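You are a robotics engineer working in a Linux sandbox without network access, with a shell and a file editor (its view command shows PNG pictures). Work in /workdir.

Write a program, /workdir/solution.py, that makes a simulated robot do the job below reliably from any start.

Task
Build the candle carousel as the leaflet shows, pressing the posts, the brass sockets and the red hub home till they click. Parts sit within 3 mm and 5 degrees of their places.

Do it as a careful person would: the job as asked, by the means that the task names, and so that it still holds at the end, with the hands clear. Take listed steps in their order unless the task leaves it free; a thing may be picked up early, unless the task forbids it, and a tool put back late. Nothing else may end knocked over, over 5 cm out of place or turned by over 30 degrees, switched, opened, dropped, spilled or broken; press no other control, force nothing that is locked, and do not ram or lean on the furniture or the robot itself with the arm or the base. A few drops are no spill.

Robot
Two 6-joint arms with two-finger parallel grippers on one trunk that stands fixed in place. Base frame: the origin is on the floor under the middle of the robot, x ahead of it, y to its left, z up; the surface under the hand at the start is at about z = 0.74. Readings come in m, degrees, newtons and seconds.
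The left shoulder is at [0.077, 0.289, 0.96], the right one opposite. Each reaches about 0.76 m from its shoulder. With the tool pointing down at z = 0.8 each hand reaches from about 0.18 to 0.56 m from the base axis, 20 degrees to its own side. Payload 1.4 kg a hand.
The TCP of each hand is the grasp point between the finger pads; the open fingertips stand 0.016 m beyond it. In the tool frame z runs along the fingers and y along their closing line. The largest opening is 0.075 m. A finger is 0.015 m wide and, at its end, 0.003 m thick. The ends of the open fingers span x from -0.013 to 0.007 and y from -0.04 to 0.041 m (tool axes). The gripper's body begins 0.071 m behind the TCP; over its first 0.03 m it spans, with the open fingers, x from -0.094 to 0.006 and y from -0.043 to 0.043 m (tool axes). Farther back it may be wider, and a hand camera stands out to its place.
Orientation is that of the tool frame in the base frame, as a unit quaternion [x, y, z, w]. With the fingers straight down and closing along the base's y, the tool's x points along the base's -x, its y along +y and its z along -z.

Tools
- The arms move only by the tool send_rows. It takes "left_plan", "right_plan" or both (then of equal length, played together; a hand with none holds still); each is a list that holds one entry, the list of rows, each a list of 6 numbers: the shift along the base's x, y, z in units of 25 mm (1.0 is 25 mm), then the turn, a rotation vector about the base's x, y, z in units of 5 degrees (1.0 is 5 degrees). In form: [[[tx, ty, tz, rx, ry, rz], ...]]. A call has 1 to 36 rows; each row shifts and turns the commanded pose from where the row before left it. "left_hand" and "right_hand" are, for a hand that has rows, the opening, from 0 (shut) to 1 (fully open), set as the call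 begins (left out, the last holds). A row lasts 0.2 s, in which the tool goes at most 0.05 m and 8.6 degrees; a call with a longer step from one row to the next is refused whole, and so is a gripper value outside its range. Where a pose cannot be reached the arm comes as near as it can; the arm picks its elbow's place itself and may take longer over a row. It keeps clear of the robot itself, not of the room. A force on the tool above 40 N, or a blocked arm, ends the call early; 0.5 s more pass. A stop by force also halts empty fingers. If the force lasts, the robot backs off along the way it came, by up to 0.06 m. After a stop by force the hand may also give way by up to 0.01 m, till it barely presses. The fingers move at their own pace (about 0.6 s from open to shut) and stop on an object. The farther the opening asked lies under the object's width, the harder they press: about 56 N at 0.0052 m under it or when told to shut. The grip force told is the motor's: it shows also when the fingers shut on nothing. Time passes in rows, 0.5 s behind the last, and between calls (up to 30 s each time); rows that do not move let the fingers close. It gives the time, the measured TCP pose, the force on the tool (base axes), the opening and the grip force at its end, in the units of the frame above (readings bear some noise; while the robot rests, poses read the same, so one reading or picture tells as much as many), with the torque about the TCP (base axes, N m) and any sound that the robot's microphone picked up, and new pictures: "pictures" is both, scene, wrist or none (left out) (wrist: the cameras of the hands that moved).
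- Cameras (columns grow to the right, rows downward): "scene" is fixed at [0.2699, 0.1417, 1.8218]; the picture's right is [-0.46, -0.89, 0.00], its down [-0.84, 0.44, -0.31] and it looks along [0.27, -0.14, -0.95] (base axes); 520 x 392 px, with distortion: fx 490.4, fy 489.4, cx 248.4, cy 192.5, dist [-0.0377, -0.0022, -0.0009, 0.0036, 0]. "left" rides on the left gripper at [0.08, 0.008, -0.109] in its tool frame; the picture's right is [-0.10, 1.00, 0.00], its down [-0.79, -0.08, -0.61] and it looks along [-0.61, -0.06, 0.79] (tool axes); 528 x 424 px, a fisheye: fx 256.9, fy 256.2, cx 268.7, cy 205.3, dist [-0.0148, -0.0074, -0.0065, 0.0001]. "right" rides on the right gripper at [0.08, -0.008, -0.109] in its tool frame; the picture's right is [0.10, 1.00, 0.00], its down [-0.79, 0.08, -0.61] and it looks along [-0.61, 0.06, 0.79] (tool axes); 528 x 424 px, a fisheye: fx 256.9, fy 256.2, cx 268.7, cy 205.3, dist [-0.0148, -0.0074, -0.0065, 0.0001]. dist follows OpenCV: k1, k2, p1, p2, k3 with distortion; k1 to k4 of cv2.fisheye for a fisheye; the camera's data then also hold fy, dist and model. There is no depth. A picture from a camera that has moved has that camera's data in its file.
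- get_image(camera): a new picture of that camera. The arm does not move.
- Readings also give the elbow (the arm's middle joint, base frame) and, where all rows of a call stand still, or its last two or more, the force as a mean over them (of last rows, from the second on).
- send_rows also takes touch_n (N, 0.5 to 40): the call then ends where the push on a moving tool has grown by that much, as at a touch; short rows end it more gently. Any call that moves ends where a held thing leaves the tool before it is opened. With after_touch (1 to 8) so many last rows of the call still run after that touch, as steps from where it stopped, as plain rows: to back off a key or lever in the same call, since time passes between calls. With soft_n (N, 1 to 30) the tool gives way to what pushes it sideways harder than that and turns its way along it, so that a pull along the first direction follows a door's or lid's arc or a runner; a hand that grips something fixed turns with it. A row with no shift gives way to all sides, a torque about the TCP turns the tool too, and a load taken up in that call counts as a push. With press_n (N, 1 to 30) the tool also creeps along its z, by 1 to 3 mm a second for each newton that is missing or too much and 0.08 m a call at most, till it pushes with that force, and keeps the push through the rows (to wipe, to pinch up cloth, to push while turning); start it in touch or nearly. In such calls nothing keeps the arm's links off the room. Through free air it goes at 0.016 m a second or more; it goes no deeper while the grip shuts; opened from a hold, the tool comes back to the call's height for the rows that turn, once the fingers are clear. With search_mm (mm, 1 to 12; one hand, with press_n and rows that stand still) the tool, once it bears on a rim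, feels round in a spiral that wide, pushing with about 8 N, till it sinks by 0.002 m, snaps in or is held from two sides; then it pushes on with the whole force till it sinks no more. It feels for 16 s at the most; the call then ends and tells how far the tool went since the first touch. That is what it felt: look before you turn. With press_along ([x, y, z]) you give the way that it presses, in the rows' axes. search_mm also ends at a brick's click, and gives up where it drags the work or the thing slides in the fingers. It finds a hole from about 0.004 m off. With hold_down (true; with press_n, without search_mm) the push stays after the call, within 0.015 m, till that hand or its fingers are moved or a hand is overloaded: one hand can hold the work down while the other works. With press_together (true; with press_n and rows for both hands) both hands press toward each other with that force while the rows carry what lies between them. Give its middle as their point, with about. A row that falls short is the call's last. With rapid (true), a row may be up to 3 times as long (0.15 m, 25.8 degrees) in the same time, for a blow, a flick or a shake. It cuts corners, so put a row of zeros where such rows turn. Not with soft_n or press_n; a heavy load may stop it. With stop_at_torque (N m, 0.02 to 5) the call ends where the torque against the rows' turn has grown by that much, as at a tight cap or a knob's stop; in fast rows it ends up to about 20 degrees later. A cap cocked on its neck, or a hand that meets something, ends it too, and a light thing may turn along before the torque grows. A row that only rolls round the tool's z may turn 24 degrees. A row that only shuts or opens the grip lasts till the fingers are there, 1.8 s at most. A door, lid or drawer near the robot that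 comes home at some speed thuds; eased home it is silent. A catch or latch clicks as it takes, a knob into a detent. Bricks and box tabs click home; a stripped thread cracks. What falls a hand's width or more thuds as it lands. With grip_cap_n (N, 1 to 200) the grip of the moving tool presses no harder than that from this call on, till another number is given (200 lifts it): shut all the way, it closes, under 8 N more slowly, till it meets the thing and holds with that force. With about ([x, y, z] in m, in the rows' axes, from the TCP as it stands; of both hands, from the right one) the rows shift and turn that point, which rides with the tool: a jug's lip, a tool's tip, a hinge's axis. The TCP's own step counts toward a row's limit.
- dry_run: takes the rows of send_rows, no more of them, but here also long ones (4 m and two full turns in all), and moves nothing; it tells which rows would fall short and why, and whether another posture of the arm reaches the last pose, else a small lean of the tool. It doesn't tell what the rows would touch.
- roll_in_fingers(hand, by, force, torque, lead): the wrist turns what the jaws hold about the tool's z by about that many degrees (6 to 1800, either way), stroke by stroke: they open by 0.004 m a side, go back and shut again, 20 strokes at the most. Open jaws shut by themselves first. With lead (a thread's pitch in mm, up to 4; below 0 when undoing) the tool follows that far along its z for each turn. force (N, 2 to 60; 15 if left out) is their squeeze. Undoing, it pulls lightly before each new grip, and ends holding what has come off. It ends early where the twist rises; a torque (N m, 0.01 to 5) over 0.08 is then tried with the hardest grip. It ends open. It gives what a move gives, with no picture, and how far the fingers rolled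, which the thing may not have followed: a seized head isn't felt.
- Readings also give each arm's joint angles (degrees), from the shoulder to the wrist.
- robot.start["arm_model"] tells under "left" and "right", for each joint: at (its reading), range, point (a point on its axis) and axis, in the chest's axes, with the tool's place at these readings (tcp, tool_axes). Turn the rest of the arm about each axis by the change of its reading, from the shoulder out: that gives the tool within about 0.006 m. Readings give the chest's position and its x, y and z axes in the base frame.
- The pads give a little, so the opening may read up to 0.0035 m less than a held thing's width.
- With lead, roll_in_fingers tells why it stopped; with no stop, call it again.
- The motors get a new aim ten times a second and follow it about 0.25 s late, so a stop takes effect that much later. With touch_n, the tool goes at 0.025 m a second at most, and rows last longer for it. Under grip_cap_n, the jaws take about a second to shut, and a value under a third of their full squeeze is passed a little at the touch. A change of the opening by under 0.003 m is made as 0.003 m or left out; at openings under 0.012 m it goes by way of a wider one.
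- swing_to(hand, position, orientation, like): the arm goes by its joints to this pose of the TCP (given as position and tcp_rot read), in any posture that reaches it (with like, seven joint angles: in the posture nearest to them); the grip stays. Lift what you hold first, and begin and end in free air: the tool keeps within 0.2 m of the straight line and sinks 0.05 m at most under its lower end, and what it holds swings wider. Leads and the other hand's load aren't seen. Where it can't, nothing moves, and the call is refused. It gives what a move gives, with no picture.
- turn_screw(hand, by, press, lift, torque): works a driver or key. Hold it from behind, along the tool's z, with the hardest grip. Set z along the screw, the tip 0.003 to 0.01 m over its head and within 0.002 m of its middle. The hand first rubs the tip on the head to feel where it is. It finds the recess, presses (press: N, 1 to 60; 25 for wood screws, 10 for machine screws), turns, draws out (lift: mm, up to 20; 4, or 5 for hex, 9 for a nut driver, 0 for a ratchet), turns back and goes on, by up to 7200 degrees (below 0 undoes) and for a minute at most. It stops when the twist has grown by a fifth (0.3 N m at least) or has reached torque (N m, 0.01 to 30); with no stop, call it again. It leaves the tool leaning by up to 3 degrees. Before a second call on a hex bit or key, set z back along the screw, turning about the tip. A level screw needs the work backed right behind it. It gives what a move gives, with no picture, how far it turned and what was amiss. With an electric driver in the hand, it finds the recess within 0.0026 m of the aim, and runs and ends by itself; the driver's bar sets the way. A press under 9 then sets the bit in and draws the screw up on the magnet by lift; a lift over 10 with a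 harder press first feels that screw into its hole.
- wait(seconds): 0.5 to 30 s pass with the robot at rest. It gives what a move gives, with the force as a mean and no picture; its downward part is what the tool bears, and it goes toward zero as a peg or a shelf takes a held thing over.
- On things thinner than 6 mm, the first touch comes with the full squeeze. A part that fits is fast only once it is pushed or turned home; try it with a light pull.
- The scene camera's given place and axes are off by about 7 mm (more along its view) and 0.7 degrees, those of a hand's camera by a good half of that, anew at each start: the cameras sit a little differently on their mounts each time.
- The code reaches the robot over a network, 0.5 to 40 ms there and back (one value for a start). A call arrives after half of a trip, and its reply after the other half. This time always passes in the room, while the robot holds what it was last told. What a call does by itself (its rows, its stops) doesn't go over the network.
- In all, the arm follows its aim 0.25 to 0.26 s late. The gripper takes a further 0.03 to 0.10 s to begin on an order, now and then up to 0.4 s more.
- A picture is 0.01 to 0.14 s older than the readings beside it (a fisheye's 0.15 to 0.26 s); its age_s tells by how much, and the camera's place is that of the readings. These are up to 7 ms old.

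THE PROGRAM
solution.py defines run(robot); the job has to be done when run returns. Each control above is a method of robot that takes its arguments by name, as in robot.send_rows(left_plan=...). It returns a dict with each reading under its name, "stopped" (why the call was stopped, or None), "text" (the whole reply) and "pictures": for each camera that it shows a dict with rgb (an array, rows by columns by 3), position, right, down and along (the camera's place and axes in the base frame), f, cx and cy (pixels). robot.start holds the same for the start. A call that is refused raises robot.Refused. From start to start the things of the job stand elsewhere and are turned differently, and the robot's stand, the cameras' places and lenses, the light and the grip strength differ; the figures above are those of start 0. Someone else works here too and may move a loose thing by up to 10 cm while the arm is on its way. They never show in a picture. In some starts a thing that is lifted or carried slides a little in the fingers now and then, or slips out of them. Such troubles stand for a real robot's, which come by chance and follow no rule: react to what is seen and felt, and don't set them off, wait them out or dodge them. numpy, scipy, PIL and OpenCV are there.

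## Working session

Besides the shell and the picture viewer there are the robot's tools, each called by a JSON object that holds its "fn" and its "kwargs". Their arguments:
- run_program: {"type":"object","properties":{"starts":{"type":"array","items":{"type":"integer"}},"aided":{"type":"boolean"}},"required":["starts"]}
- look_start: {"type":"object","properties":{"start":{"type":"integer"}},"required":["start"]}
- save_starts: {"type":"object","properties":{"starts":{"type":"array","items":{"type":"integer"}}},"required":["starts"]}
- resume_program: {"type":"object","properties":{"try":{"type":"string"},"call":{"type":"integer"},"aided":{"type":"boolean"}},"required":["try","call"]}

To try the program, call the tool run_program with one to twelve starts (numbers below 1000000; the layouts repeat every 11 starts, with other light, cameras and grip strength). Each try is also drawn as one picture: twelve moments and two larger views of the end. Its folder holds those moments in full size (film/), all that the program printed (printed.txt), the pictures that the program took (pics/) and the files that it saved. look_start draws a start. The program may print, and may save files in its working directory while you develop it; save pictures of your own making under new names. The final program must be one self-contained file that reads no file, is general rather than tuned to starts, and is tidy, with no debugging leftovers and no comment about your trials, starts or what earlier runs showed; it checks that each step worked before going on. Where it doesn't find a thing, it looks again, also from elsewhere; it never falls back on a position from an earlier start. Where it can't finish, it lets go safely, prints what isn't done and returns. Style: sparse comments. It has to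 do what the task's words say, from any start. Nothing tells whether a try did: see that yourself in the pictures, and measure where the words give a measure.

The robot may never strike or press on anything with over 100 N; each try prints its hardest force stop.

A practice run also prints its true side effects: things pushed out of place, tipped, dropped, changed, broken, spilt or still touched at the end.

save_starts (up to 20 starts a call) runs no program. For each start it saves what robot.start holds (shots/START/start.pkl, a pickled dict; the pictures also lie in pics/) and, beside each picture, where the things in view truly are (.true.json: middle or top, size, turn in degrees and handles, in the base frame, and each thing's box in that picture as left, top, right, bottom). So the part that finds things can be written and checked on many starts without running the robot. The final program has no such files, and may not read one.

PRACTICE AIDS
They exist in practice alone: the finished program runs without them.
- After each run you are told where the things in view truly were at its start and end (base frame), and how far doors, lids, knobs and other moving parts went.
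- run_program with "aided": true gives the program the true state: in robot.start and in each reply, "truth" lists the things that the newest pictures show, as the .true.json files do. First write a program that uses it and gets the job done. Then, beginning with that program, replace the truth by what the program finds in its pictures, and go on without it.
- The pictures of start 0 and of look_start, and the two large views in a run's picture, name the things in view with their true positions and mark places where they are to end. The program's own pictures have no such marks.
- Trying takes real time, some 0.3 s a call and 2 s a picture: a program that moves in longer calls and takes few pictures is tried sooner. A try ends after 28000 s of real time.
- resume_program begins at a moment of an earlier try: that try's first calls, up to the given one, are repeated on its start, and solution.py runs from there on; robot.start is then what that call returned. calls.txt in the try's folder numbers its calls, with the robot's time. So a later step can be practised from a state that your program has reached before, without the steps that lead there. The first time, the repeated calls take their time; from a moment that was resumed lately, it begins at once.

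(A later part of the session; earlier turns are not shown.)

```bash
cd /workdir; cat src/60_bench.py
```

```text
# ---------------------------------------------------------------- the bench

class Kind:
    """How a part is gripped and fitted, in mm.

    `grips` lie on its middle line, and the pads stay `back` from them. `gates` are the heights over its seat at which
    it enters a hole, `rests` the directions in its own frame that may point down when it lies loose."""

    def __init__(self, side, width, grips, tip, gates, rests=(), press=False, turns=None, lever=0, back=0):
        self.side, self.width, self.grips, self.tip = side, width * MM, grips, tip * MM
        self.gates, self.depth, self.rests = np.array(gates) * MM, gates[0] * MM, rests
        self.press, self.turns, self.lever, self.back = press, turns, lever * MM, back * MM
        self.opening = min(self.width + 0.016, FULL_WIDTH)


KINDS = {
    'pin': Kind('right', 5, [(0, 0, 17, 0)], 0, [0]),
    'post': Kind('right', 15, [(0, 0, z, 0) for z in (75, 90)], -13.3, [13.3], [(1, 0, 0)], press=True),
    'turntable': Kind('left', 7, [(0, 0, z, 0) for z in (80, 95, 110)], 0, [23], [-UP, (1, 0, 0.31)]),
    'tree': Kind('right', 23.8, [(0, 0, 14.5, 0)], -7.5, [7.5], [(1, 0, 0.16)]),
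    'bar': Kind('right', 26, [(0, y, 6, 90) for y in (-26, -11)], 0, [44, 16.2], [-UP, (1, 0, 0)],
                turns=(0, 180), lever=78, back=6.5),
    'socket': Kind('right', 20.8, [(0, 0, 18, 0)], -10.6, [10.6], [(1, 0, 0.2), (1, 0, -1), UP, -UP], press=True),
    'candle': Kind('right', 14, [(0, 0, z, 0) for z in (40, 50)], 0, [15], [(1, 0, 0), -UP]),
    'hub': Kind('left', 58, [(0, 0, 13, 0)], 0, [16], [-UP, UP, (1, 0, 0)], press=True),
    'vane': Kind('left', 10, [(x, 0, 6, 0) for x in (25, 19)], -17, [17],
                 [(0.18, 0.63, -0.75), (0.1, -0.62, 0.77), (-0.14, 0.99, -0.06)], turns=(0,), lever=15, back=6.5),
}
WORK_AREA = {'base': (0.3, 0.66, -0.22, 0.14), 'tray': (0.4, 0.7, -0.52, -0.18), 'rack': (0.18, 0.55, 0.08, 0.42),
             'turntable': (0.38, 0.72, 0.0, 0.36), 'hub': (0.36, 0.7, 0.12, 0.47), 'bar': (0.24, 0.56, -0.48, -0.1)}
SEARCH_TURNS = {'tray': np.arange(-42, 43, 3), 'rack': np.arange(-51, 52, 3), 'bar': np.arange(-90, 90, 5)}
HOLE_PERIOD = {'base': 360, 'turntable': 120, 'hub': 60}
VIEWS = [('right', 0.33, -0.25, 10, 25), ('left', 0.33, 0.25, -10, 25), ('right', 0.43, -0.36, -10, 25),
         ('left', 0.43, 0.27, 10, 25), ('right', 0.40, -0.13, 40, 15), ('left', 0.40, 0.14, -40, 15),
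         ('right', 0.28, -0.36, -25, 5), ('left', 0.27, 0.32, 25, 5)]
SLIDE = np.array([1.5 * MM, 0.25 * MM, 1.5 * MM, 0.6 * DEG, 2 * DEG, 0.6 * DEG])
U = np.array([1e3, 1e3, 1e3, 57.3, 57.3, 57.3])


def note(*words):
    pass


class Bench:
    """The arms, the cameras and the kit, and the looking that keeps them known."""

    def __init__(self, robot):
        self.robot, world, shapes = robot, World(), kit_shapes()
        self.world, self.shares = world, {}
        self.arms = {side: Arm(world, side, robot) for side in ('left', 'right')}
        self.arms['left'].other, self.arms['right'].other = self.arms['right'], self.arms['left']
        scene = Body(world, 'camera', (), None, camera_pose(robot.start['pictures']['scene']), spread(6, 10, 0.7, 0.7))
        self.cameras = {'scene': scene, **{side: arm.camera for side, arm in self.arms.items()}}
        self.table = Body(world, 'table', (), None, pose((0.5, 0, TABLE)), spread(0, 1.5, 0.1, 0))
        Body(world, 'trunk', [box(None, (100, 172), (-520, 520), (740, 835))])
        self.fence = Body(world, 'fence', [box(None, (700, 900), (-700, 600), (740, 1020)),
                                           box(None, (400, 900), (-900, -545), (740, 835))])
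        self.things = {kind: Body(world, kind, shapes[kind], self.table, sd=np.zeros(6)) for kind in WORK_AREA}
        self.missing = list(self.things.values())
        for thing in self.missing:
            thing.known = False
        self.base, self.turntable, self.hub = (self.things[k] for k in ('base', 'turntable', 'hub'))
        self.pin = Body(world, 'pin', shapes['pin'], self.base, place(z=26), np.zeros(6))
        self.stock = {kind: [Body(world, kind, shapes[kind], self.things['tray'], place(*p), spread(0.4, 0.3, 0.7, 0))
                             for p in places] for kind, places in TRAY_PLACES.items()}
        self.stock['vane'] = [Body(world, 'vane', shapes['vane'], self.things['rack'],
                                   place(*p) @ pose(turn=(0, 2 * DEG, 0)), spread(0.4, 0.3, 0.7, 1)) for p in RACK_PLACES]
        self.slots = {kind: (parts[0].parent, [part.nominal for part in parts]) for kind, parts in self.stock.items()}

    def level(self, T):
        """The pose on the table, in the table's frame, that lies under T."""
        T = inverse(self.table.pose()) @ T
        return pose((*T[:2, 3], 0), UP * heading(T[:3, 0]))

    def root(self, body):
        while body.parent is not self.table and body.parent not in self.arms.values():
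            body = body.parent
        return body

    def stands(self, body):
        """Whether this is one of the larger things, upright on the table."""
        return body.kind in WORK_AREA and body.parent is self.table and body.local()[2, 2] > 0.99 and body.local()[2, 3] < 0.006

    def lose(self, part):
        """Forgets a part, all but the place where it was last."""
        part.put(self.table, inverse(self.table.pose()) @ part.pose(), np.zeros(6))
        part.known = False

    def slide(self, part, scale=1.0):
        """Allows for a held part's having slid between the pads."""
        part.loosen(SLIDE * scale, inverse(part.local()) @ pose(PAD))

    def shot(self, name):
        return Shot(self.cameras[name], self.robot.get_image(camera=name)['pictures'][name])

    def fit(self, shot, bodies):
        """Matches a group. Gives the share of its outlines that was found (None if out of view) and each body's."""
        saved, shares, quality = self.world.save(), {}, None
        while bodies:
            result = shot.match(bodies)
            note('fit', shot, bodies, result)
            shares.update({b: share for b, (share, count) in zip(bodies, result) if count > 10})
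            total = sum(count for _, count in result)
            if quality is None and total > 12:
                quality = sum(share * count for share, count in result) / total - 0.05 * max(shot.surprise - 6, 0)
            bad = [b for b in bodies if shares.get(b, 1) < 0.35]
            if total > 12 and quality >= 0.35 and not bad:
                break
            self.world.restore(saved)
            if total <= 12 or quality < 0.35:
                break
            bodies = [b for b in bodies if b not in bad]
        return quality, shares

    def mishaps(self, shot, thing, quality, shares):
        """Sets the state, turn by turn, to what may have befallen a thing."""
        rotor, viewer = self.turntable, shot.camera.parent
        if thing.parent is not self.table:
            self.slide(thing, np.array([3, 1, 3, 1, 4, 1]))
            yield
            for angle in (15, -15, 30, -30, 50, -50) if quality < 0.55 else ():
                thing.put(thing.parent, pose(PAD, (0, angle * DEG, 0)) @ pose(-PAD) @ thing.local(), np.zeros(6))
                self.slide(thing, np.array([3, 2, 3, 2, 4, 2]))
                yield
            return
        if viewer and viewer.other.gripping and not viewer.gripping:
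            # The working camera has just seen the thing, so it is rather the watching arm that is off.
            self.world.P[viewer.scatter, viewer.scatter] += (0.8 * DEG) ** 2
            yield
        thing.loosen(spread(7, 0, 0, 3))
        if rotor.parent is thing:
            rotor.loosen(spread(0, 0, 0, 8))
        yield
        if rotor.parent is thing and any(share < 0.5 for body, share in shares.items() if body.rides_on(rotor)):
            shot.match([b for b in thing.group() if not b.rides_on(rotor)])
            turn = shot.best_turn(self.hub if self.hub.parent is rotor else rotor, 360)[0]
            rotor.put(thing, rotor.local() @ place(yaw=turn), spread(0.3, 0.3, 0.5, 4))
            yield

    def track(self, shot, thing):
        """Follows a thing, also if it has shifted. Gives the share of it that was seen, or None if it is out of view."""
        def merit(quality, shares):
            return (quality or 0) + 0.2 * min(shares.values(), default=0)

        before = self.world.save()
        best = self.fit(shot, thing.group())
        if best[0] is not None and merit(*best) < 0.76:
            state = self.world.save()
            self.world.restore(before)
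            for _ in self.mishaps(shot, thing, *best):
                other = self.fit(shot, thing.group())
                if merit(*other) > max(merit(*best) + 0.1, 0.55):
                    note('shifted', thing.kind, best[0], other[0])
                    best, state = other, self.world.save()
                self.world.restore(before)
                if merit(*best) > 0.76:
                    break
            self.world.restore(state)
        if best[0] is not None and best[0] < 0.45 and self.stands(thing):
            found = self.find(shot, thing)
            if found:
                return found
        self.shares.update(best[1])
        return best[0]

    def find(self, shot, thing):
        """Seeks a thing where such things stand, or around where it last stood."""
        saved, last = self.world.save(), thing.pose()
        region, turns = WORK_AREA[thing.kind], SEARCH_TURNS.get(thing.kind, [0])
        if thing.known:
            region = last[[0, 0, 1, 1], 3] + [-0.14, 0.14, -0.14, 0.14]
            turns = [heading(last[:3, 0]) / DEG] if thing.kind in HOLE_PERIOD else turns
        for score, T in shot.candidates(thing, np.eye(4), region, turns):
            if score < 0.35:
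                continue
            thing.put(self.table, self.level(T), spread(6, 0.2, 0.1, 4))
            if thing.kind in HOLE_PERIOD and len(thing.group()) <= 2:
                shot.match([thing])
                turn, dark = shot.best_turn(thing, HOLE_PERIOD[thing.kind])
                T = thing.pose() @ place(yaw=turn)
                self.world.restore(saved)
                note('holes', thing.kind, turn, dark)
                if dark < 0.4:
                    continue
                thing.put(self.table, self.level(T), spread(6, 0.2, 0.1, 4))
            quality, shares = self.fit(shot, thing.group())
            note('find', thing.kind, score, T[:3, 3], quality, list(shares.values()))
            if (quality or 0) > 0.6 and shares.get(thing, 1) > 0.5 and np.median(list(shares.values())) > 0.5:
                self.shares.update(shares)
                self.missing = [t for t in self.missing if t is not thing]
                return quality
            self.world.restore(saved)

    def look(self, name, *wanted):
        """Takes a picture and matches the wanted bodies in it; `shares` then tells how well each was seen."""
        shot, self.shares = self.shot(name), {}
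        for root in dict.fromkeys(self.root(b) for b in wanted):
            before = root.pose()
            quality = self.track(shot, root)
            if quality is not None and quality < 0.35 and (root.parent is self.table or root.parent.side == name):
                if self.stands(root):
                    self.missing.append(root)
                elif root.parent is self.table:
                    self.lose(root)
                raise Trouble(f'the {root.kind} is not where it was')
            if root.parent is self.table and norm(root.pose()[:3, 3] - before[:3, 3]) > 0.015:
                root.loosen(spread(10, 0, 0, 3))
                raise Trouble(f'the {root.kind} has moved')

    def scan(self, name):
        """Follows all things on the table in one picture, and seeks the missing ones."""
        shot, self.shares = self.shot(name), {}
        for thing in sorted(self.things.values(), key=lambda t: t in self.missing):
            if thing in self.missing:
                if thing.known or name == 'scene' or np.mean(WORK_AREA[thing.kind][2:]) * (1 - 2 * (name == 'right')) > -0.08:
                    self.find(shot, thing)
            elif thing.known and thing.parent is self.table:
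                self.track(shot, thing)
        return shot

    def view(self, arm, tools, gap=ROOMY):
        """Takes the hand to the first of these poses that has room, if there is one."""
        q, reach = arm.posture(np.array(tools))
        q = q[(reach > 0) & (arm.room(q, cap=0.08) > gap)]
        if len(q):
            self.go(arm, q[:1])
        return len(q) > 0

    def survey(self, least=0):
        """Looks over the table from above until all that stands on it is known."""
        for i, (side, x, y, yaw, pitch) in enumerate(VIEWS):
            if i >= least and not self.missing:
                return
            tools = [shifted(tool_turn(yaw * DEG, pitch * DEG), (x, y, z)) for z in (0.96, 1, 1.04)]
            if self.view(self.arms[side], tools, 0.07 if self.missing and not least else ROOMY):
                self.scan(side)
        if self.missing:
            for arm in self.arms.values():
                self.park(arm)
            self.scan('scene')
        if self.missing:
            raise Trouble('not found: ' + ', '.join(t.kind for t in self.missing))

    def park(self, arm):
        way = 1 if arm.side == 'left' else -1
        q = arm.posture(shifted(tool_turn(way * 0.5, 0.1), (0.24, way * 0.43, 0.98)))[0]
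        if np.abs(q - arm.true_joints()).max() > 0.1:
            arm.travel(q)

    def go(self, arm, postures):
        """Travels to the first of these postures, with the other arm clear of them all."""
        if arm.crowded(postures):
            self.park(arm.other)
        try:
            arm.travel(postures[0])
        except NoWay:
            self.park(arm.other)
            arm.travel(postures[0])

    def outlooks(self, arm, marks, liking, postures, part):
        """Postures in which a hand's camera sees the marks, clear of the other arm's coming postures; and their merits.

        `liking` rates the lines of sight, given their directions and lengths."""
        n, middle, other, mount = 2500, marks.mean(0), arm.other, arm.camera.local()
        T = tool_turn(heading(middle - arm.chain.points[0]) + RANDOM.uniform(-1.3, 1.3, n), RANDOM.uniform(-0.1, 1.35, n))
        ray = unit(np.c_[RANDOM.uniform(-0.55, 0.1, n), RANDOM.uniform(-0.9, 0.9, n), np.ones(n)])
        T[:, :3, 3] = middle - (T[:, :3, :3] @ (mount[:3, 3] + ray * RANDOM.uniform(0.15, 0.34, (n, 1)))[..., None])[..., 0]
        T[0] = arm.pose()
        eyes = (T @ mount)[:, :3, 3]
        uv, seen = project(self.robot.start['pictures'][arm.side], apply(inverse(T @ mount), marks))
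        merit = liking(unit(middle - eyes), norm(middle - eyes, axis=1)) * seen.all(1)
        merit *= ramp(norm(uv.mean(1) - [265, 190], axis=1), 330, 120) * ramp(uv[..., 1].min(1), 20, 70)
        merit[0] *= 1.25
        order = np.argsort(-merit)[:1200]
        q, reach = arm.posture(T[order])
        order, q = order[reach > 6 * DEG][:400], q[reach > 6 * DEG][:400]
        merit[order] *= 0.7 + 0.3 * ramp(q[:, 2], 25 * DEG, 45 * DEG)
        now = other.q
        for posture in postures:
            other.q = posture - other.error(posture)
            free = arm.clearance(q, cap=0.04) > np.where(order, 0.036, 0.031) if len(q) else []
            order, q = order[free], q[free]
        with left_out(arm, part):
            hidden = np.array([trace(self.world, other.camera, eyes[i], marks)[0].mean() for i in order[:60]])
        other.q = now
        return [(value, arm, posture) for value, posture in zip(merit[order[:60]] * (1 - hidden) ** 2, q)]

    def take_outlook(self, outlooks):
        """Moves a hand to the best of these outlooks that it gets to, and gives its arm."""
        for merit, arm, q in sorted(outlooks, key=lambda outlook: -outlook[0])[:3]:
            note('outlook', arm.side, merit, len(outlooks))
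            with suppress(NoWay):
                if np.abs(q - arm.true_joints()).max() > 0.5 * DEG:
                    arm.travel(q)
                return arm

    def watch(self, arm, marks, part, postures):
        """Sets the idle arm to see the marks across the working camera's line of sight in the last of its postures."""
        own = unit(marks.mean(0) - (arm.other.chain.forward(postures[-1])[0] @ arm.other.camera.local())[:3, 3])

        def liking(sight, length):
            return norm(np.cross(sight, own), axis=1) / (length + 0.1) * ramp(-sight[:, 2], 0.05, 0.3) * ramp(-sight[:, 2], 0.95, 0.5)

        watching = self.take_outlook(self.outlooks(arm, marks, liking, postures, part))
        if not watching:
            self.park(arm)
        return watching

    def peer_at(self, point, part, earlier=(), wide=False):
        """Takes a picture of a point with either hand: from above, or else across the earlier pictures' lines of sight."""
        def liking(sight, length):
            across = [ramp(norm(np.cross(sight, unit(point - shot.camera.pose()[:3, 3])), axis=1), 0, 0.85) for shot in earlier]
            slope = np.min(across, 0) * ramp(-sight[:, 2], 0.15, 0.4) if earlier else ramp(-sight[:, 2], 0.3, 1)
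            return slope * (ramp(length, 0.1, 0.26) if wide else 1 / length)

        marks = point + np.array([(0, 0, 8), (10, 0, 3), (-10, 0, 3), (0, 10, 3), (0, -10, 3)]) * MM
        arm = self.take_outlook([outlook for arm in self.arms.values() if norm(point - arm.chain.points[0]) < 0.8
                                 for outlook in self.outlooks(arm, marks, liking, [arm.other.true_joints()], part)])
        return [self.scan(arm.side).still()] if arm else []
```

```bash
cd /workdir; cat src/70_job.py
```

```text
# ---------------------------------------------------------------- taking and fitting

BEST_PLACE, BEST_YAW = np.array([0.46, -0.01]), 3 * DEG
SPIN_AT = {'tree': np.array([0, 0, 17.5]) * MM, 'vane': np.array([14, 0, 15]) * MM}


def grips_for(kind, pitches=range(24, 62, 4), rolls=(0,), backs=(0,)):
    """Tool poses in a part's frame: as the fingers come, once they have squared the part, and how each is liked."""
    best, options = 28 if kind.press else 38, []
    for (i, at), pitch, roll, back in product(enumerate(kind.grips), pitches, rolls if kind.turns else (0,), backs):
        tool, square = tool_turn(0.0, pitch * DEG) @ pose(-PAD - UP * (kind.back + back * MM)), 90 * round(roll / 90)
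        dislike = 0.06 * min(abs(pitch - best), 40) + 0.5 * i + 0.2 * back + 0.04 * abs(roll - square)
        options.append((*(place(*at) @ pose(turn=(r * DEG, 0, 0)) @ tool for r in (roll, square)), -dislike * MM))
    return [np.array(column) for column in zip(*options)]


def lying_grips(kind):
    return grips_for(kind, range(24, 74, 4), (0, -15, 15, -30, 30), (0, 2.5, 5))


class Fitter(Bench):
    """The handling of one part."""

    def __init__(self, robot):
        super().__init__(robot)
        self.pressed, self.drawn_to = set(), None

    # -------------------------------------------------------- planning

    def rate(self, arm, part, at, grips, rise, fitting=False, press=False, span=60):
        """For each grip, the best of the part's equal turns at a pose: its merit and the part's pose."""
        kind = KINDS[part.kind]
        bearing = heading(at[:3, 3] - arm.chain.points[0]) - heading(at[:3, 0])
        turns = np.array(kind.turns or np.arange(-span, span + 1, 10))
        spots = at @ pose(turn=np.outer(turns * DEG + (0 if kind.turns else bearing), UP))
        tools = (spots[None] @ grips[:, None]).reshape(-1, 4, 4)
        merit, k = np.full(len(tools), -1.0), np.flatnonzero(tools[:, 2, 2] < -0.2)
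        if len(k):
            (q, reach), (high, high_reach) = arm.posture(tools[k]), arm.posture(shifted(tools[k], UP * rise))
            commands = q - arm.error(q)
            reach = np.min([reach, high_reach, (arm.leeway(commands) / (2 * MM) + 1) * DEG], 0)
            ease = -0.003 * np.abs(q[:, 4] - np.pi / 2) - 0.008 * ramp(high[:, 2], 60 * DEG, 20 * DEG)
            if fitting:
                # A stretched arm cannot be moved finely.
                reach = np.minimum(reach, q[:, 2] - (22 if part.kind == 'vane' else 37) * DEG)
            if press:
                # The command of a hard push lies far beyond the tool.
                reach = np.minimum(reach, 72 * DEG - q[:, 3])
                ease -= 0.4 * np.maximum(0.012 - arm.leeway(commands + arm.give(arm.chain.jacobian(q), -28 * UP)), 0)
            ease -= 0.005 * ramp(reach, 12 * DEG, 3 * DEG)
            k, q, high, ease = (a[reach > 3 * DEG] for a in (k, q, high, ease))
        if len(k):
            with left_out(part, self.fence):
                gaps = [arm.room(q + (high - q) * t, kind.opening, cap=0.016) for t in (0, 0.5, 1)]
            merit[k] = ease + np.min(gaps, 0) + 0.3 * np.mean(gaps, 0)
        merit = merit.reshape(len(grips), -1)
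        points = apply(inverse(grips), np.vstack([s.balls[:, :3] for s in part.solids]))
        own = np.min([s.distance(points).min(1) for s in arm.solids], 0)
        return np.minimum(merit.max(1), own + 0.005), spots[merit.argmax(1)]

    def plan(self, arm, part, goal, press=False):
        """The grip, in the part's frame, that leaves most room both where the part is and at its goal; and that room."""
        kind, lying = KINDS[part.kind], part.pose()[2, 2] < 0.97
        (grips, held, liking), span = (lying_grips(kind), 180) if lying else (grips_for(kind), 60)
        taking, spots = self.rate(arm, part, part.pose(), grips, 0.03, span=span)
        fitting, k = np.full(len(grips), -1.0), taking >= min(taking.max(), -5 * MM)
        fitting[k] = self.rate(arm, part, goal, held[k], kind.depth + 0.015, True, press)[0]
        taking = np.minimum(taking, 4 * MM if lying else 1)
        i = (np.minimum(taking, fitting) + 0.2 * (taking + fitting) + liking).argmax()
        note('plan', part.kind, i, taking[i] * 1000, fitting[i] * 1000)
        return inverse(part.pose()) @ spots[i] @ grips[i], min(taking[i], fitting[i])

    def aim(self, arm, part, host, seat):
        """The seat, turned to suit the grip that the hand has; None if no turn suits it."""
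        kind, grip = KINDS[part.kind], inverse(part.local())
        ahead = place(yaw=0 if kind.turns else -heading(-grip[:3, 0]) / DEG)
        press = kind.press and host.rides_on(self.base)
        merit, spots = self.rate(arm, part, host.pose() @ seat, (ahead @ grip)[None], kind.depth + 0.015, True, press)
        note('aim', merit * 1000, grip[2, 0])
        # The camera has to see the part from the side.
        if merit[0] > -6 * MM and grip[2, 0] < -0.1:
            return inverse(host.pose()) @ spots[0] @ ahead

    def way_in(self, arm, poses):
        """Postures for these tool poses, led by the roomy one from which a straight line goes to the first."""
        q, reach = arm.posture(np.array(poses))
        if reach.min() < -2 * DEG:
            raise Trouble(f'the {arm.side} arm cannot reach that far')
        return np.vstack([arm.way_out(q[0], arm.room), q])

    # -------------------------------------------------------- taking

    def grasp(self, arm, part, grip):
        kind, home = KINDS[part.kind], self.root(part)
        fallen = home is part and not self.stands(part)

        def above(height):
            return shifted(part.pose() @ grip, UP * height)

        arm.withdraw()
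        arm.set_width(kind.opening)
        self.go(arm, self.way_in(arm, [above(0.022), above(0)]))
        self.look(arm.side, part)
        seen = self.shares.get(part, 0.4)
        arm.line(above(0.022))
        self.look(arm.side, part)
        if max(seen, self.shares.get(part, 0.5)) < (0.45 if fallen else 0.3):
            self.lose(part)
            raise Trouble(f'the {part.kind} is not in its place')
        arm.settle(above(0.02), PAD, np.array([1, 1, 0.2, 0.05, 0.05, 0.05]), 2 * MM)
        arm.line(above(0.001), 0.03)
        for height in (0, 1.5 * MM, 3 * MM):
            self.look(arm.side, part)
            arm.settle(above(height), PAD, np.array([1, 1, 0.7, 0.04, 0.04, 0.04]), 1 * MM)
            note('grip miss', arm.miss(above(0), PAD) * U)
            held = inverse(arm.pose()) @ part.pose()
            arm.set_width(0)
            note('width', arm.width)
            if abs(arm.width + MM - kind.width) < (3 * MM if home is not part else 0.5 * kind.width + 2 * MM):
                break
            arm.set_width(kind.opening)
            home.loosen(spread(2, 0, 0, 1))
            if fallen:
                self.lose(part)
            if fallen or height > 2 * MM:
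                raise Trouble(f'the {part.kind} was not gripped')
        # The pads centre the part and square it to themselves.
        spot = min((np.array(at[:3]) * MM for at in kind.grips), key=lambda at: norm(at - apply(grip, PAD)))
        across = np.round(0.72 * grip[:3, 1]) if kind.turns else held[1, :3] * [1, 1, 0]
        square = pose(turn=np.cross(held[:3, :3] @ unit(across), [0, 1, 0])) @ held
        part.put(arm, shifted(square, apply(held, spot) * [1, 0, 1] - apply(square, spot)),
                 spread(0, 0, 0, 3 * (part.kind in HOLE_PERIOD)))
        self.slide(part)
        if home is not part:
            home.loosen(spread(2, 0, 0, 1))

    def draw_vane(self, arm, part, seat):
        """Eases a vane's peg out of the rack. A drooping vane jams there, so its blade is raised first."""
        rack, start, peg = self.things['rack'], arm.pose(), part.pose() @ place(z=-8)
        for tilt in (3, 4.5, 2, 3.5, 5.5):
            upright = peg @ pose(turn=(0, -tilt * DEG, 0)) @ inverse(peg) @ start
            arm.line(shifted(upright, UP * MM), 0.01, free=False)
            arm.line(shifted(upright, UP * 0.013), 0.015, free=False)
            saved, spot = self.world.save(), apply(inverse(rack.pose()), peg[:3, 3])
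            rack.loosen(spread(3, 4, 2, 2))
            self.fit(self.shot(arm.side), rack.group())
            rise = apply(rack.pose(), spot)[2] - peg[2, 3]
            self.world.restore(saved)
            note('drawn', tilt, rise * 1000, arm.miss(upright, PAD) * U)
            if rise < 4 * MM:
                return
            arm.line(start, 0.015, free=False)
        self.release(arm, part, rack, seat)
        raise Trouble('the vane sticks in the rack')

    def take(self, arm, part, grip):
        source, seat = part.parent, part.local()
        self.grasp(arm, part, grip)
        height = arm.pose()[2, 3] + max(0.032, (KINDS[part.kind].depth + 0.01) * source.rides_on(self.base))
        if source is self.things['rack']:
            self.draw_vane(arm, part, seat)
        arm.line(shifted(arm.pose(), UP * (height - arm.pose()[2, 3])), 0.03, free=False)
        self.look(arm.side, part)
        note('in hand', self.world.x[part.k] * U, self.shares.get(part))

    # -------------------------------------------------------- fitting

    def jostle(self, host, amount=1.0):
        """Allows for the host's having been touched."""
        self.root(host).loosen(spread(1, 0, 0, 0.5) * amount)
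        if host.rides_on(self.turntable):
            self.turntable.loosen(spread(0.2, 0, 0.4, 3) * amount)

    def release(self, arm, part, host, seat):
        kind = KINDS[part.kind]
        part.put(host, seat, spread(0.5, 3, 2, 4 if part.kind in HOLE_PERIOD or kind.turns else 0))
        arm.set_width(kind.opening)
        self.jostle(host, 2)
        arm.line(shifted(arm.pose(), UP * 0.032), 0.04)

    def insert(self, arm, part, host, seat):
        kind, building = KINDS[part.kind], host.rides_on(self.base)
        weights, press = np.array([1, 1, 0, 0.015, 0.015, kind.lever]), kind.press and building

        def goal(height):
            return shifted(host.pose() @ seat, UP * height) @ inverse(part.local())

        def tip():
            return apply(part.local(), UP * kind.tip)

        def miss(height):
            return arm.miss(goal(height), tip())

        def firm():
            return apply(inverse(part.local()), PAD)[2] < part.corners()[:, 2].max() + 2.5 * MM

        def look(both):
            self.world.focus = apply(host.pose() @ seat, UP * (kind.tip + kind.depth + 0.005))
            self.look(arm.side, host, part)
            seen = self.shares.get(part, 0)
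            if both and watched:
                if part.parent is arm:
                    self.slide(part, 0.4)
                self.look(arm.other.side, host, part)
            return max(seen, self.shares.get(part, 0))

        def hover(gate, height):
            back = arm.fall(tip())[:3] * [1, 1, 0] * min(height, 8 * MM)
            arm.line(shifted(goal(gate + height), -back), 0.03, free=miss(gate)[2] < -2 * MM)

        def line_up(gate, bias):
            for i in range(5):
                look(both=i % 2 == 0)
                off = miss(gate - 0.7 * MM)
                aside = norm((off + arm.fall(tip()) * off[2] + np.r_[bias, 0, 0, 0]) * weights)
                note('hover', off * U, aside * 1000)
                if aside > 5 * MM or norm(off[3:5]) > 2.5 * DEG or not 1.5 * MM < -off[2] < 10 * MM:
                    hover(gate, 13 * MM)
                    hover(gate, 5 * MM)
                    continue
                arm.settle(shifted(goal(gate - 0.7 * MM), bias), tip(), weights, 0.45 * MM, falling=True)
                if aside < 1.1 * MM:
                    break
            off = miss(gate)
            return -0.012 < off[2] < 0 and norm((off + arm.fall(tip()) * off[2])[:2]) < 3.5 * MM

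        def enter(gate):
            note('aligned', (miss(gate) + arm.fall(tip()) * (miss(gate)[2] - 0.7 * MM)) * U, miss(gate)[2] * 1000)
            arm.dip(tip(), (4.5 if gate == kind.gates[-1] else 9) * MM - miss(gate)[2])
            note('dip', miss(gate) * U)
            if miss(gate)[2] < 3 * MM and firm():
                arm.wiggle(tip())
                note('wiggle', miss(gate) * U)
            for force in (19, 27) if press else (8,):
                if (1 if force > 20 else 0) * MM < miss(gate)[2] < 3.5 * MM and firm() and not arm.clicked:
                    arm.push(tip(), force)
                    note('pushed', miss(gate) * U)
            self.jostle(host)
            return arm.clicked or miss(gate)[2] > 3.5 * MM

        def pass_gate(gate):
            for attempt in range(7):
                hover(gate, 5 * MM)
                bias = (0.5 + 0.15 * attempt) * MM * (attempt > 1) * np.array([np.cos(2.4 * attempt), np.sin(2.4 * attempt), 0])
                if line_up(gate, bias) and enter(gate):
                    return
                self.slide(part, 0.4)
                arm.line(shifted(arm.pose(), UP * max(miss(gate)[2] + 0.012, 0)), 0.03, free=False)
            raise Trouble(f'the {part.kind} does not go in')

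        def bring_home():
            if not arm.clicked:
                arm.line(goal(-1.5 * MM), 0.015, free=False)
            note('down', miss(0) * U)
            for force in (19, 25, 30, 35) if press else ():
                if not arm.clicked:
                    arm.push(tip(), force)
            for _ in range(2):
                if not press and miss(0)[2] < -1 * MM:
                    arm.wiggle(tip())
            note('seated', miss(0) * U, self.world.x[part.k] * U)
            if not arm.clicked and miss(0)[2] < -(2 if press else 3.5) * MM:
                raise Trouble(f'the {part.kind} does not go home')

        way = self.way_in(arm, [goal(h) for h in (kind.depth + 0.015, 0, max(kind.depth + 0.015, 0.032), kind.depth + 0.005)])
        mouth = apply(host.pose() @ seat, UP * (kind.tip + kind.depth))
        marks = mouth + np.array([(0, 0, 2), (0, 0, 6), (12, 0, 8), (-12, 0, 8), (0, 12, 8), (0, -12, 8)]) * MM
        watched = self.watch(arm.other, marks, part, way)
        self.go(arm, way)
        self.slide(part, 0.5)
        look(both=False)
        if norm(miss(kind.depth + 0.015)[:3]) > 0.02:
            arm.line(goal(kind.depth + 0.015))
            look(both=False)
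        arm.clicked = False
        try:
            for gate in kind.gates:
                pass_gate(gate)
            # A part that has slid to the fingertips would be squeezed out by a push; it is gripped anew from its hole.
            if firm() or not press:
                bring_home()
        except Trouble:
            if not (press and arm.clicked):
                raise
        if press and (arm.clicked or firm()):
            self.pressed.add(part)
        self.release(arm, part, host, seat)
        seen = look(both=True)
        note('placed', part.kind, self.world.x[part.k] * U, seen, part.pose()[:3, 3] * 1000)
        if seen < 0.35 and not (press and arm.clicked):
            self.lose(part)

    def sits(self, part, host, holes):
        """Whether a part is seen to sit in one of these places, and was pressed home if it has to be."""
        if not part.known or part.parent is not host:
            return False
        if KINDS[part.kind].press:
            return part in self.pressed
        T = part.local()
        return any(norm(T[:3, 3] - np.array(hole[:3]) * MM) < 3.2 * MM for hole in holes) and T[2, 2] > np.cos(5 * DEG)

    def vacant(self, host, seats, part):
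        taken = [b.local()[:3, 3] for b in host.group() if b.parent is host and b is not part]
        return [seat for seat in seats if all(norm((t - seat[:3, 3])[:2]) > 8 * MM or abs(t[2] - seat[2, 3]) > 0.02 for t in taken)]

    def gaps(self, points, apart_from):
        """How far each point is from all that stands on the table."""
        return np.min([s.distance(apply(inverse(b.pose()), points)) for b in self.world.bodies
                       if b.present() and b.rides_on(self.table) and not b.rides_on(apart_from) for s in b.solids if s.hides], 0)

    # -------------------------------------------------------- turning the work to the hands

    def draw_base(self):
        """Slides the base, by its pin or by a part pressed into it, to where both arms reach all of it well."""
        base, arm, start = self.base, self.arms['right'], self.base.pose()
        if self.drawn_to is not None and norm(start[:3, 3] - self.drawn_to) < 0.03:
            return
        offsets = np.stack(np.meshgrid(*[np.linspace(-0.08, 0.08, 33)] * 2), -1).reshape(-1, 2)
        shifts = np.c_[BEST_PLACE + offsets - start[:2, 3], np.zeros(len(offsets))]
        track = start[:3, 3] + UP * 0.01 + np.linspace(0, 1, 9)[:, None, None] * shifts
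        gaps = self.gaps(track, base) - base.solids[0].radius
        cost = norm(offsets * [1.5, 1], axis=1) + 2 * np.maximum(0.04 - gaps[-1], 0) + (gaps.min(0) < min(gaps[0, 0] - MM, 0.012))
        shift, turn = shifts[cost.argmin()], np.clip(BEST_YAW - wrap(heading(start[:3, 0])), -10 * DEG, 10 * DEG)
        handles = [b for b in base.group() if b.parent is base and b.kind in ('post', 'socket')]
        handles = handles if self.turntable.parent is base else [self.pin]
        if cost.min() < 1 and (norm(shift) > 0.02 or abs(turn) > 8 * DEG):
            end, plans = shifted(start, shift) @ pose(turn=UP * turn), []
            for handle in handles:
                grips = grips_for(KINDS[handle.kind])[0]
                merit, spots = self.rate(arm, handle, handle.pose(), grips, 0.03)
                tools = inverse(start) @ spots @ grips
                q, reach = arm.posture(end @ tools)
                with supposed(base, self.table, self.level(end)), left_out(handle, self.fence):
                    merit = np.where(reach > 3 * DEG, np.minimum(merit, arm.room(q, KINDS[handle.kind].opening)), -1)
                plans.append((merit.max(), handle, tools[merit.argmax()]))
            room, handle, tool = max(plans, key=lambda plan: plan[0])
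            note('draw', shift * 1000, turn / DEG, handle.kind, room * 1000)
            if room > 0:
                self.drag(arm, handle, inverse(handle.local()) @ tool, end)
        self.drawn_to = base.pose()[:3, 3]

    def drag(self, arm, handle, grip, end):
        base, seat = self.base, handle.local()
        self.grasp(arm, handle, grip)
        hold = inverse(arm.pose()) @ base.pose()
        goal = end @ inverse(hold)
        try:
            arm.line(goal, 0.03, free=False, force=2 * unit(arm.miss(goal, PAD)[:3]))
            arm.send(arm.idle(arm.q)[None])
        finally:
            base.put(self.table, self.level(handle.pose() @ inverse(seat)), spread(4, 0.2, 0.1, 5), seat)
            handle.put(base, seat, spread(0.2, 0.2, 0.3, 0))
        arm.set_width(KINDS[handle.kind].opening)
        arm.line(shifted(arm.pose(), UP * 0.032), 0.04)
        self.look(arm.side, base)
        note('base now', self.world.x[base.k] * U, base.pose()[:3, 3] * 1000, heading(base.pose()[:3, 0]) / DEG)

    def spin(self, arm, host, turn, ideal):
        """Turns the turntable by up to `turn`, with the open fingers either side of a tree or a vane."""
        rotor, handles = self.turntable, [b for b in host.group() if b.parent is host and b.known and b.kind in SPIN_AT]
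        if not handles:
            return False
        kind, point = KINDS[handles[0].kind], SPIN_AT[handles[0].kind]
        opening = kind.width + (0.009 if host is rotor else 0.016)

        def tools(angle, k):
            spots = np.array([apply(h.pose(), point) for h in handles]) - host.pose()[:3, 3]
            yaw = ideal + np.pi * (host is rotor) + share[k] * (wrap(heading(spots[which[k]].T) - ideal) + angle)
            return shifted(tool_turn(yaw, pitch[k]), host.pose()[:3, 3] + apply(pose(turn=UP * angle), spots[which[k]])) @ pose(-PAD)

        radius = norm(apply(handles[0].local(), point)[:2])
        lag = np.sign(turn) * (0.7 * (opening - kind.width) + 2 * MM) / radius
        which, pitch, share = (a.ravel() for a in np.meshgrid(range(len(handles)), np.arange(40, 62, 5) * DEG, (0.3, 0.5, 0.7)))
        alive, least, nominal, reached = np.arange(len(which)), np.ones(len(which)), rotor.nominal, 0
        for angle in np.linspace(0, turn + lag, int(abs(turn + lag) / (6 * DEG)) + 2):
            q, reach = arm.posture(np.concatenate([tools(angle, alive), shifted(tools(angle, alive), UP * 0.025)]))
            rotor.nominal = nominal @ pose(turn=UP * angle)
            with left_out(self.fence):
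                gaps = np.where(reach > 4 * DEG, arm.room(q, opening, cap=0.01), -1).reshape(2, -1).min(0)
            rotor.nominal = nominal
            if gaps.max() < 2 * MM:
                break
            least[alive] = np.minimum(least[alive], gaps)
            alive, reached = alive[gaps >= 2 * MM], angle
        note('spin', turn / DEG, reached / DEG, lag / DEG, least[alive].max() * 1000)
        if abs(reached) < abs(lag) + 12 * DEG:
            return False
        k = alive[[(least[alive] + 0.002 * share[alive]).argmax()]]
        self.park(arm.other)
        arm.withdraw()
        arm.set_width(opening)
        self.go(arm, self.way_in(arm, [shifted(tools(0, k)[0], UP * 0.025)]))
        self.look(arm.side, host)
        arm.line(shifted(tools(0, k)[0], UP * 0.025))
        self.look(arm.side, host)
        arm.settle(shifted(tools(0, k)[0], UP * 0.025), PAD, np.array([1, 1, 0.2, 0.05, 0.05, 0.05]), 1.5 * MM)
        arm.line(tools(0, k)[0], 0.03)
        arm.glide(np.concatenate([tools(reached * t, k) for t in eased(abs(reached) / (25 * DEG))]))
        arm.line(tools(reached - 0.7 * lag, k)[0], 0.02)
        rotor.put(rotor.parent, rotor.local() @ pose(turn=UP * (reached - lag)), spread(0.3, 0.3, 0.5, 7))
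        self.jostle(host)
        arm.line(shifted(arm.pose(), UP * 0.028), 0.04)
        self.look(arm.side, host)
        note('spun', self.world.x[rotor.k] * U)
        return True

    def present(self, arm, part, host, holes):
        """Turns one of the empty holes to where the arm reaches it well, and gives its seat."""
        if len(holes) == 1:
            return place(*holes[0])
        if host is self.turntable:
            ideal, slack, limit = heading(self.base.pose()[:3, 0]) + 175 * DEG, 35 * DEG, 60 * DEG
        else:
            ideal, slack, limit = heading(host.pose()[:3, 3] - arm.chain.points[0]) - 8 * DEG, 15 * DEG, 40 * DEG
        seats = self.vacant(host, [place(*hole) for hole in holes], part)
        for spins_left in range(3 * (part.parent is not arm), -1, -1):
            turns = np.array([wrap(ideal - heading(host.pose()[:3, :3] @ (s[:3, 3] * [1, 1, 0]))) for s in seats])
            i = (np.abs(turns) - 0.3 * turns * (np.abs(turns) > limit)).argmin()
            note('present', turns / DEG)
            if abs(turns[i]) < slack or not spins_left or not self.spin(arm, host, turns[i], ideal):
                return seats[i]
```

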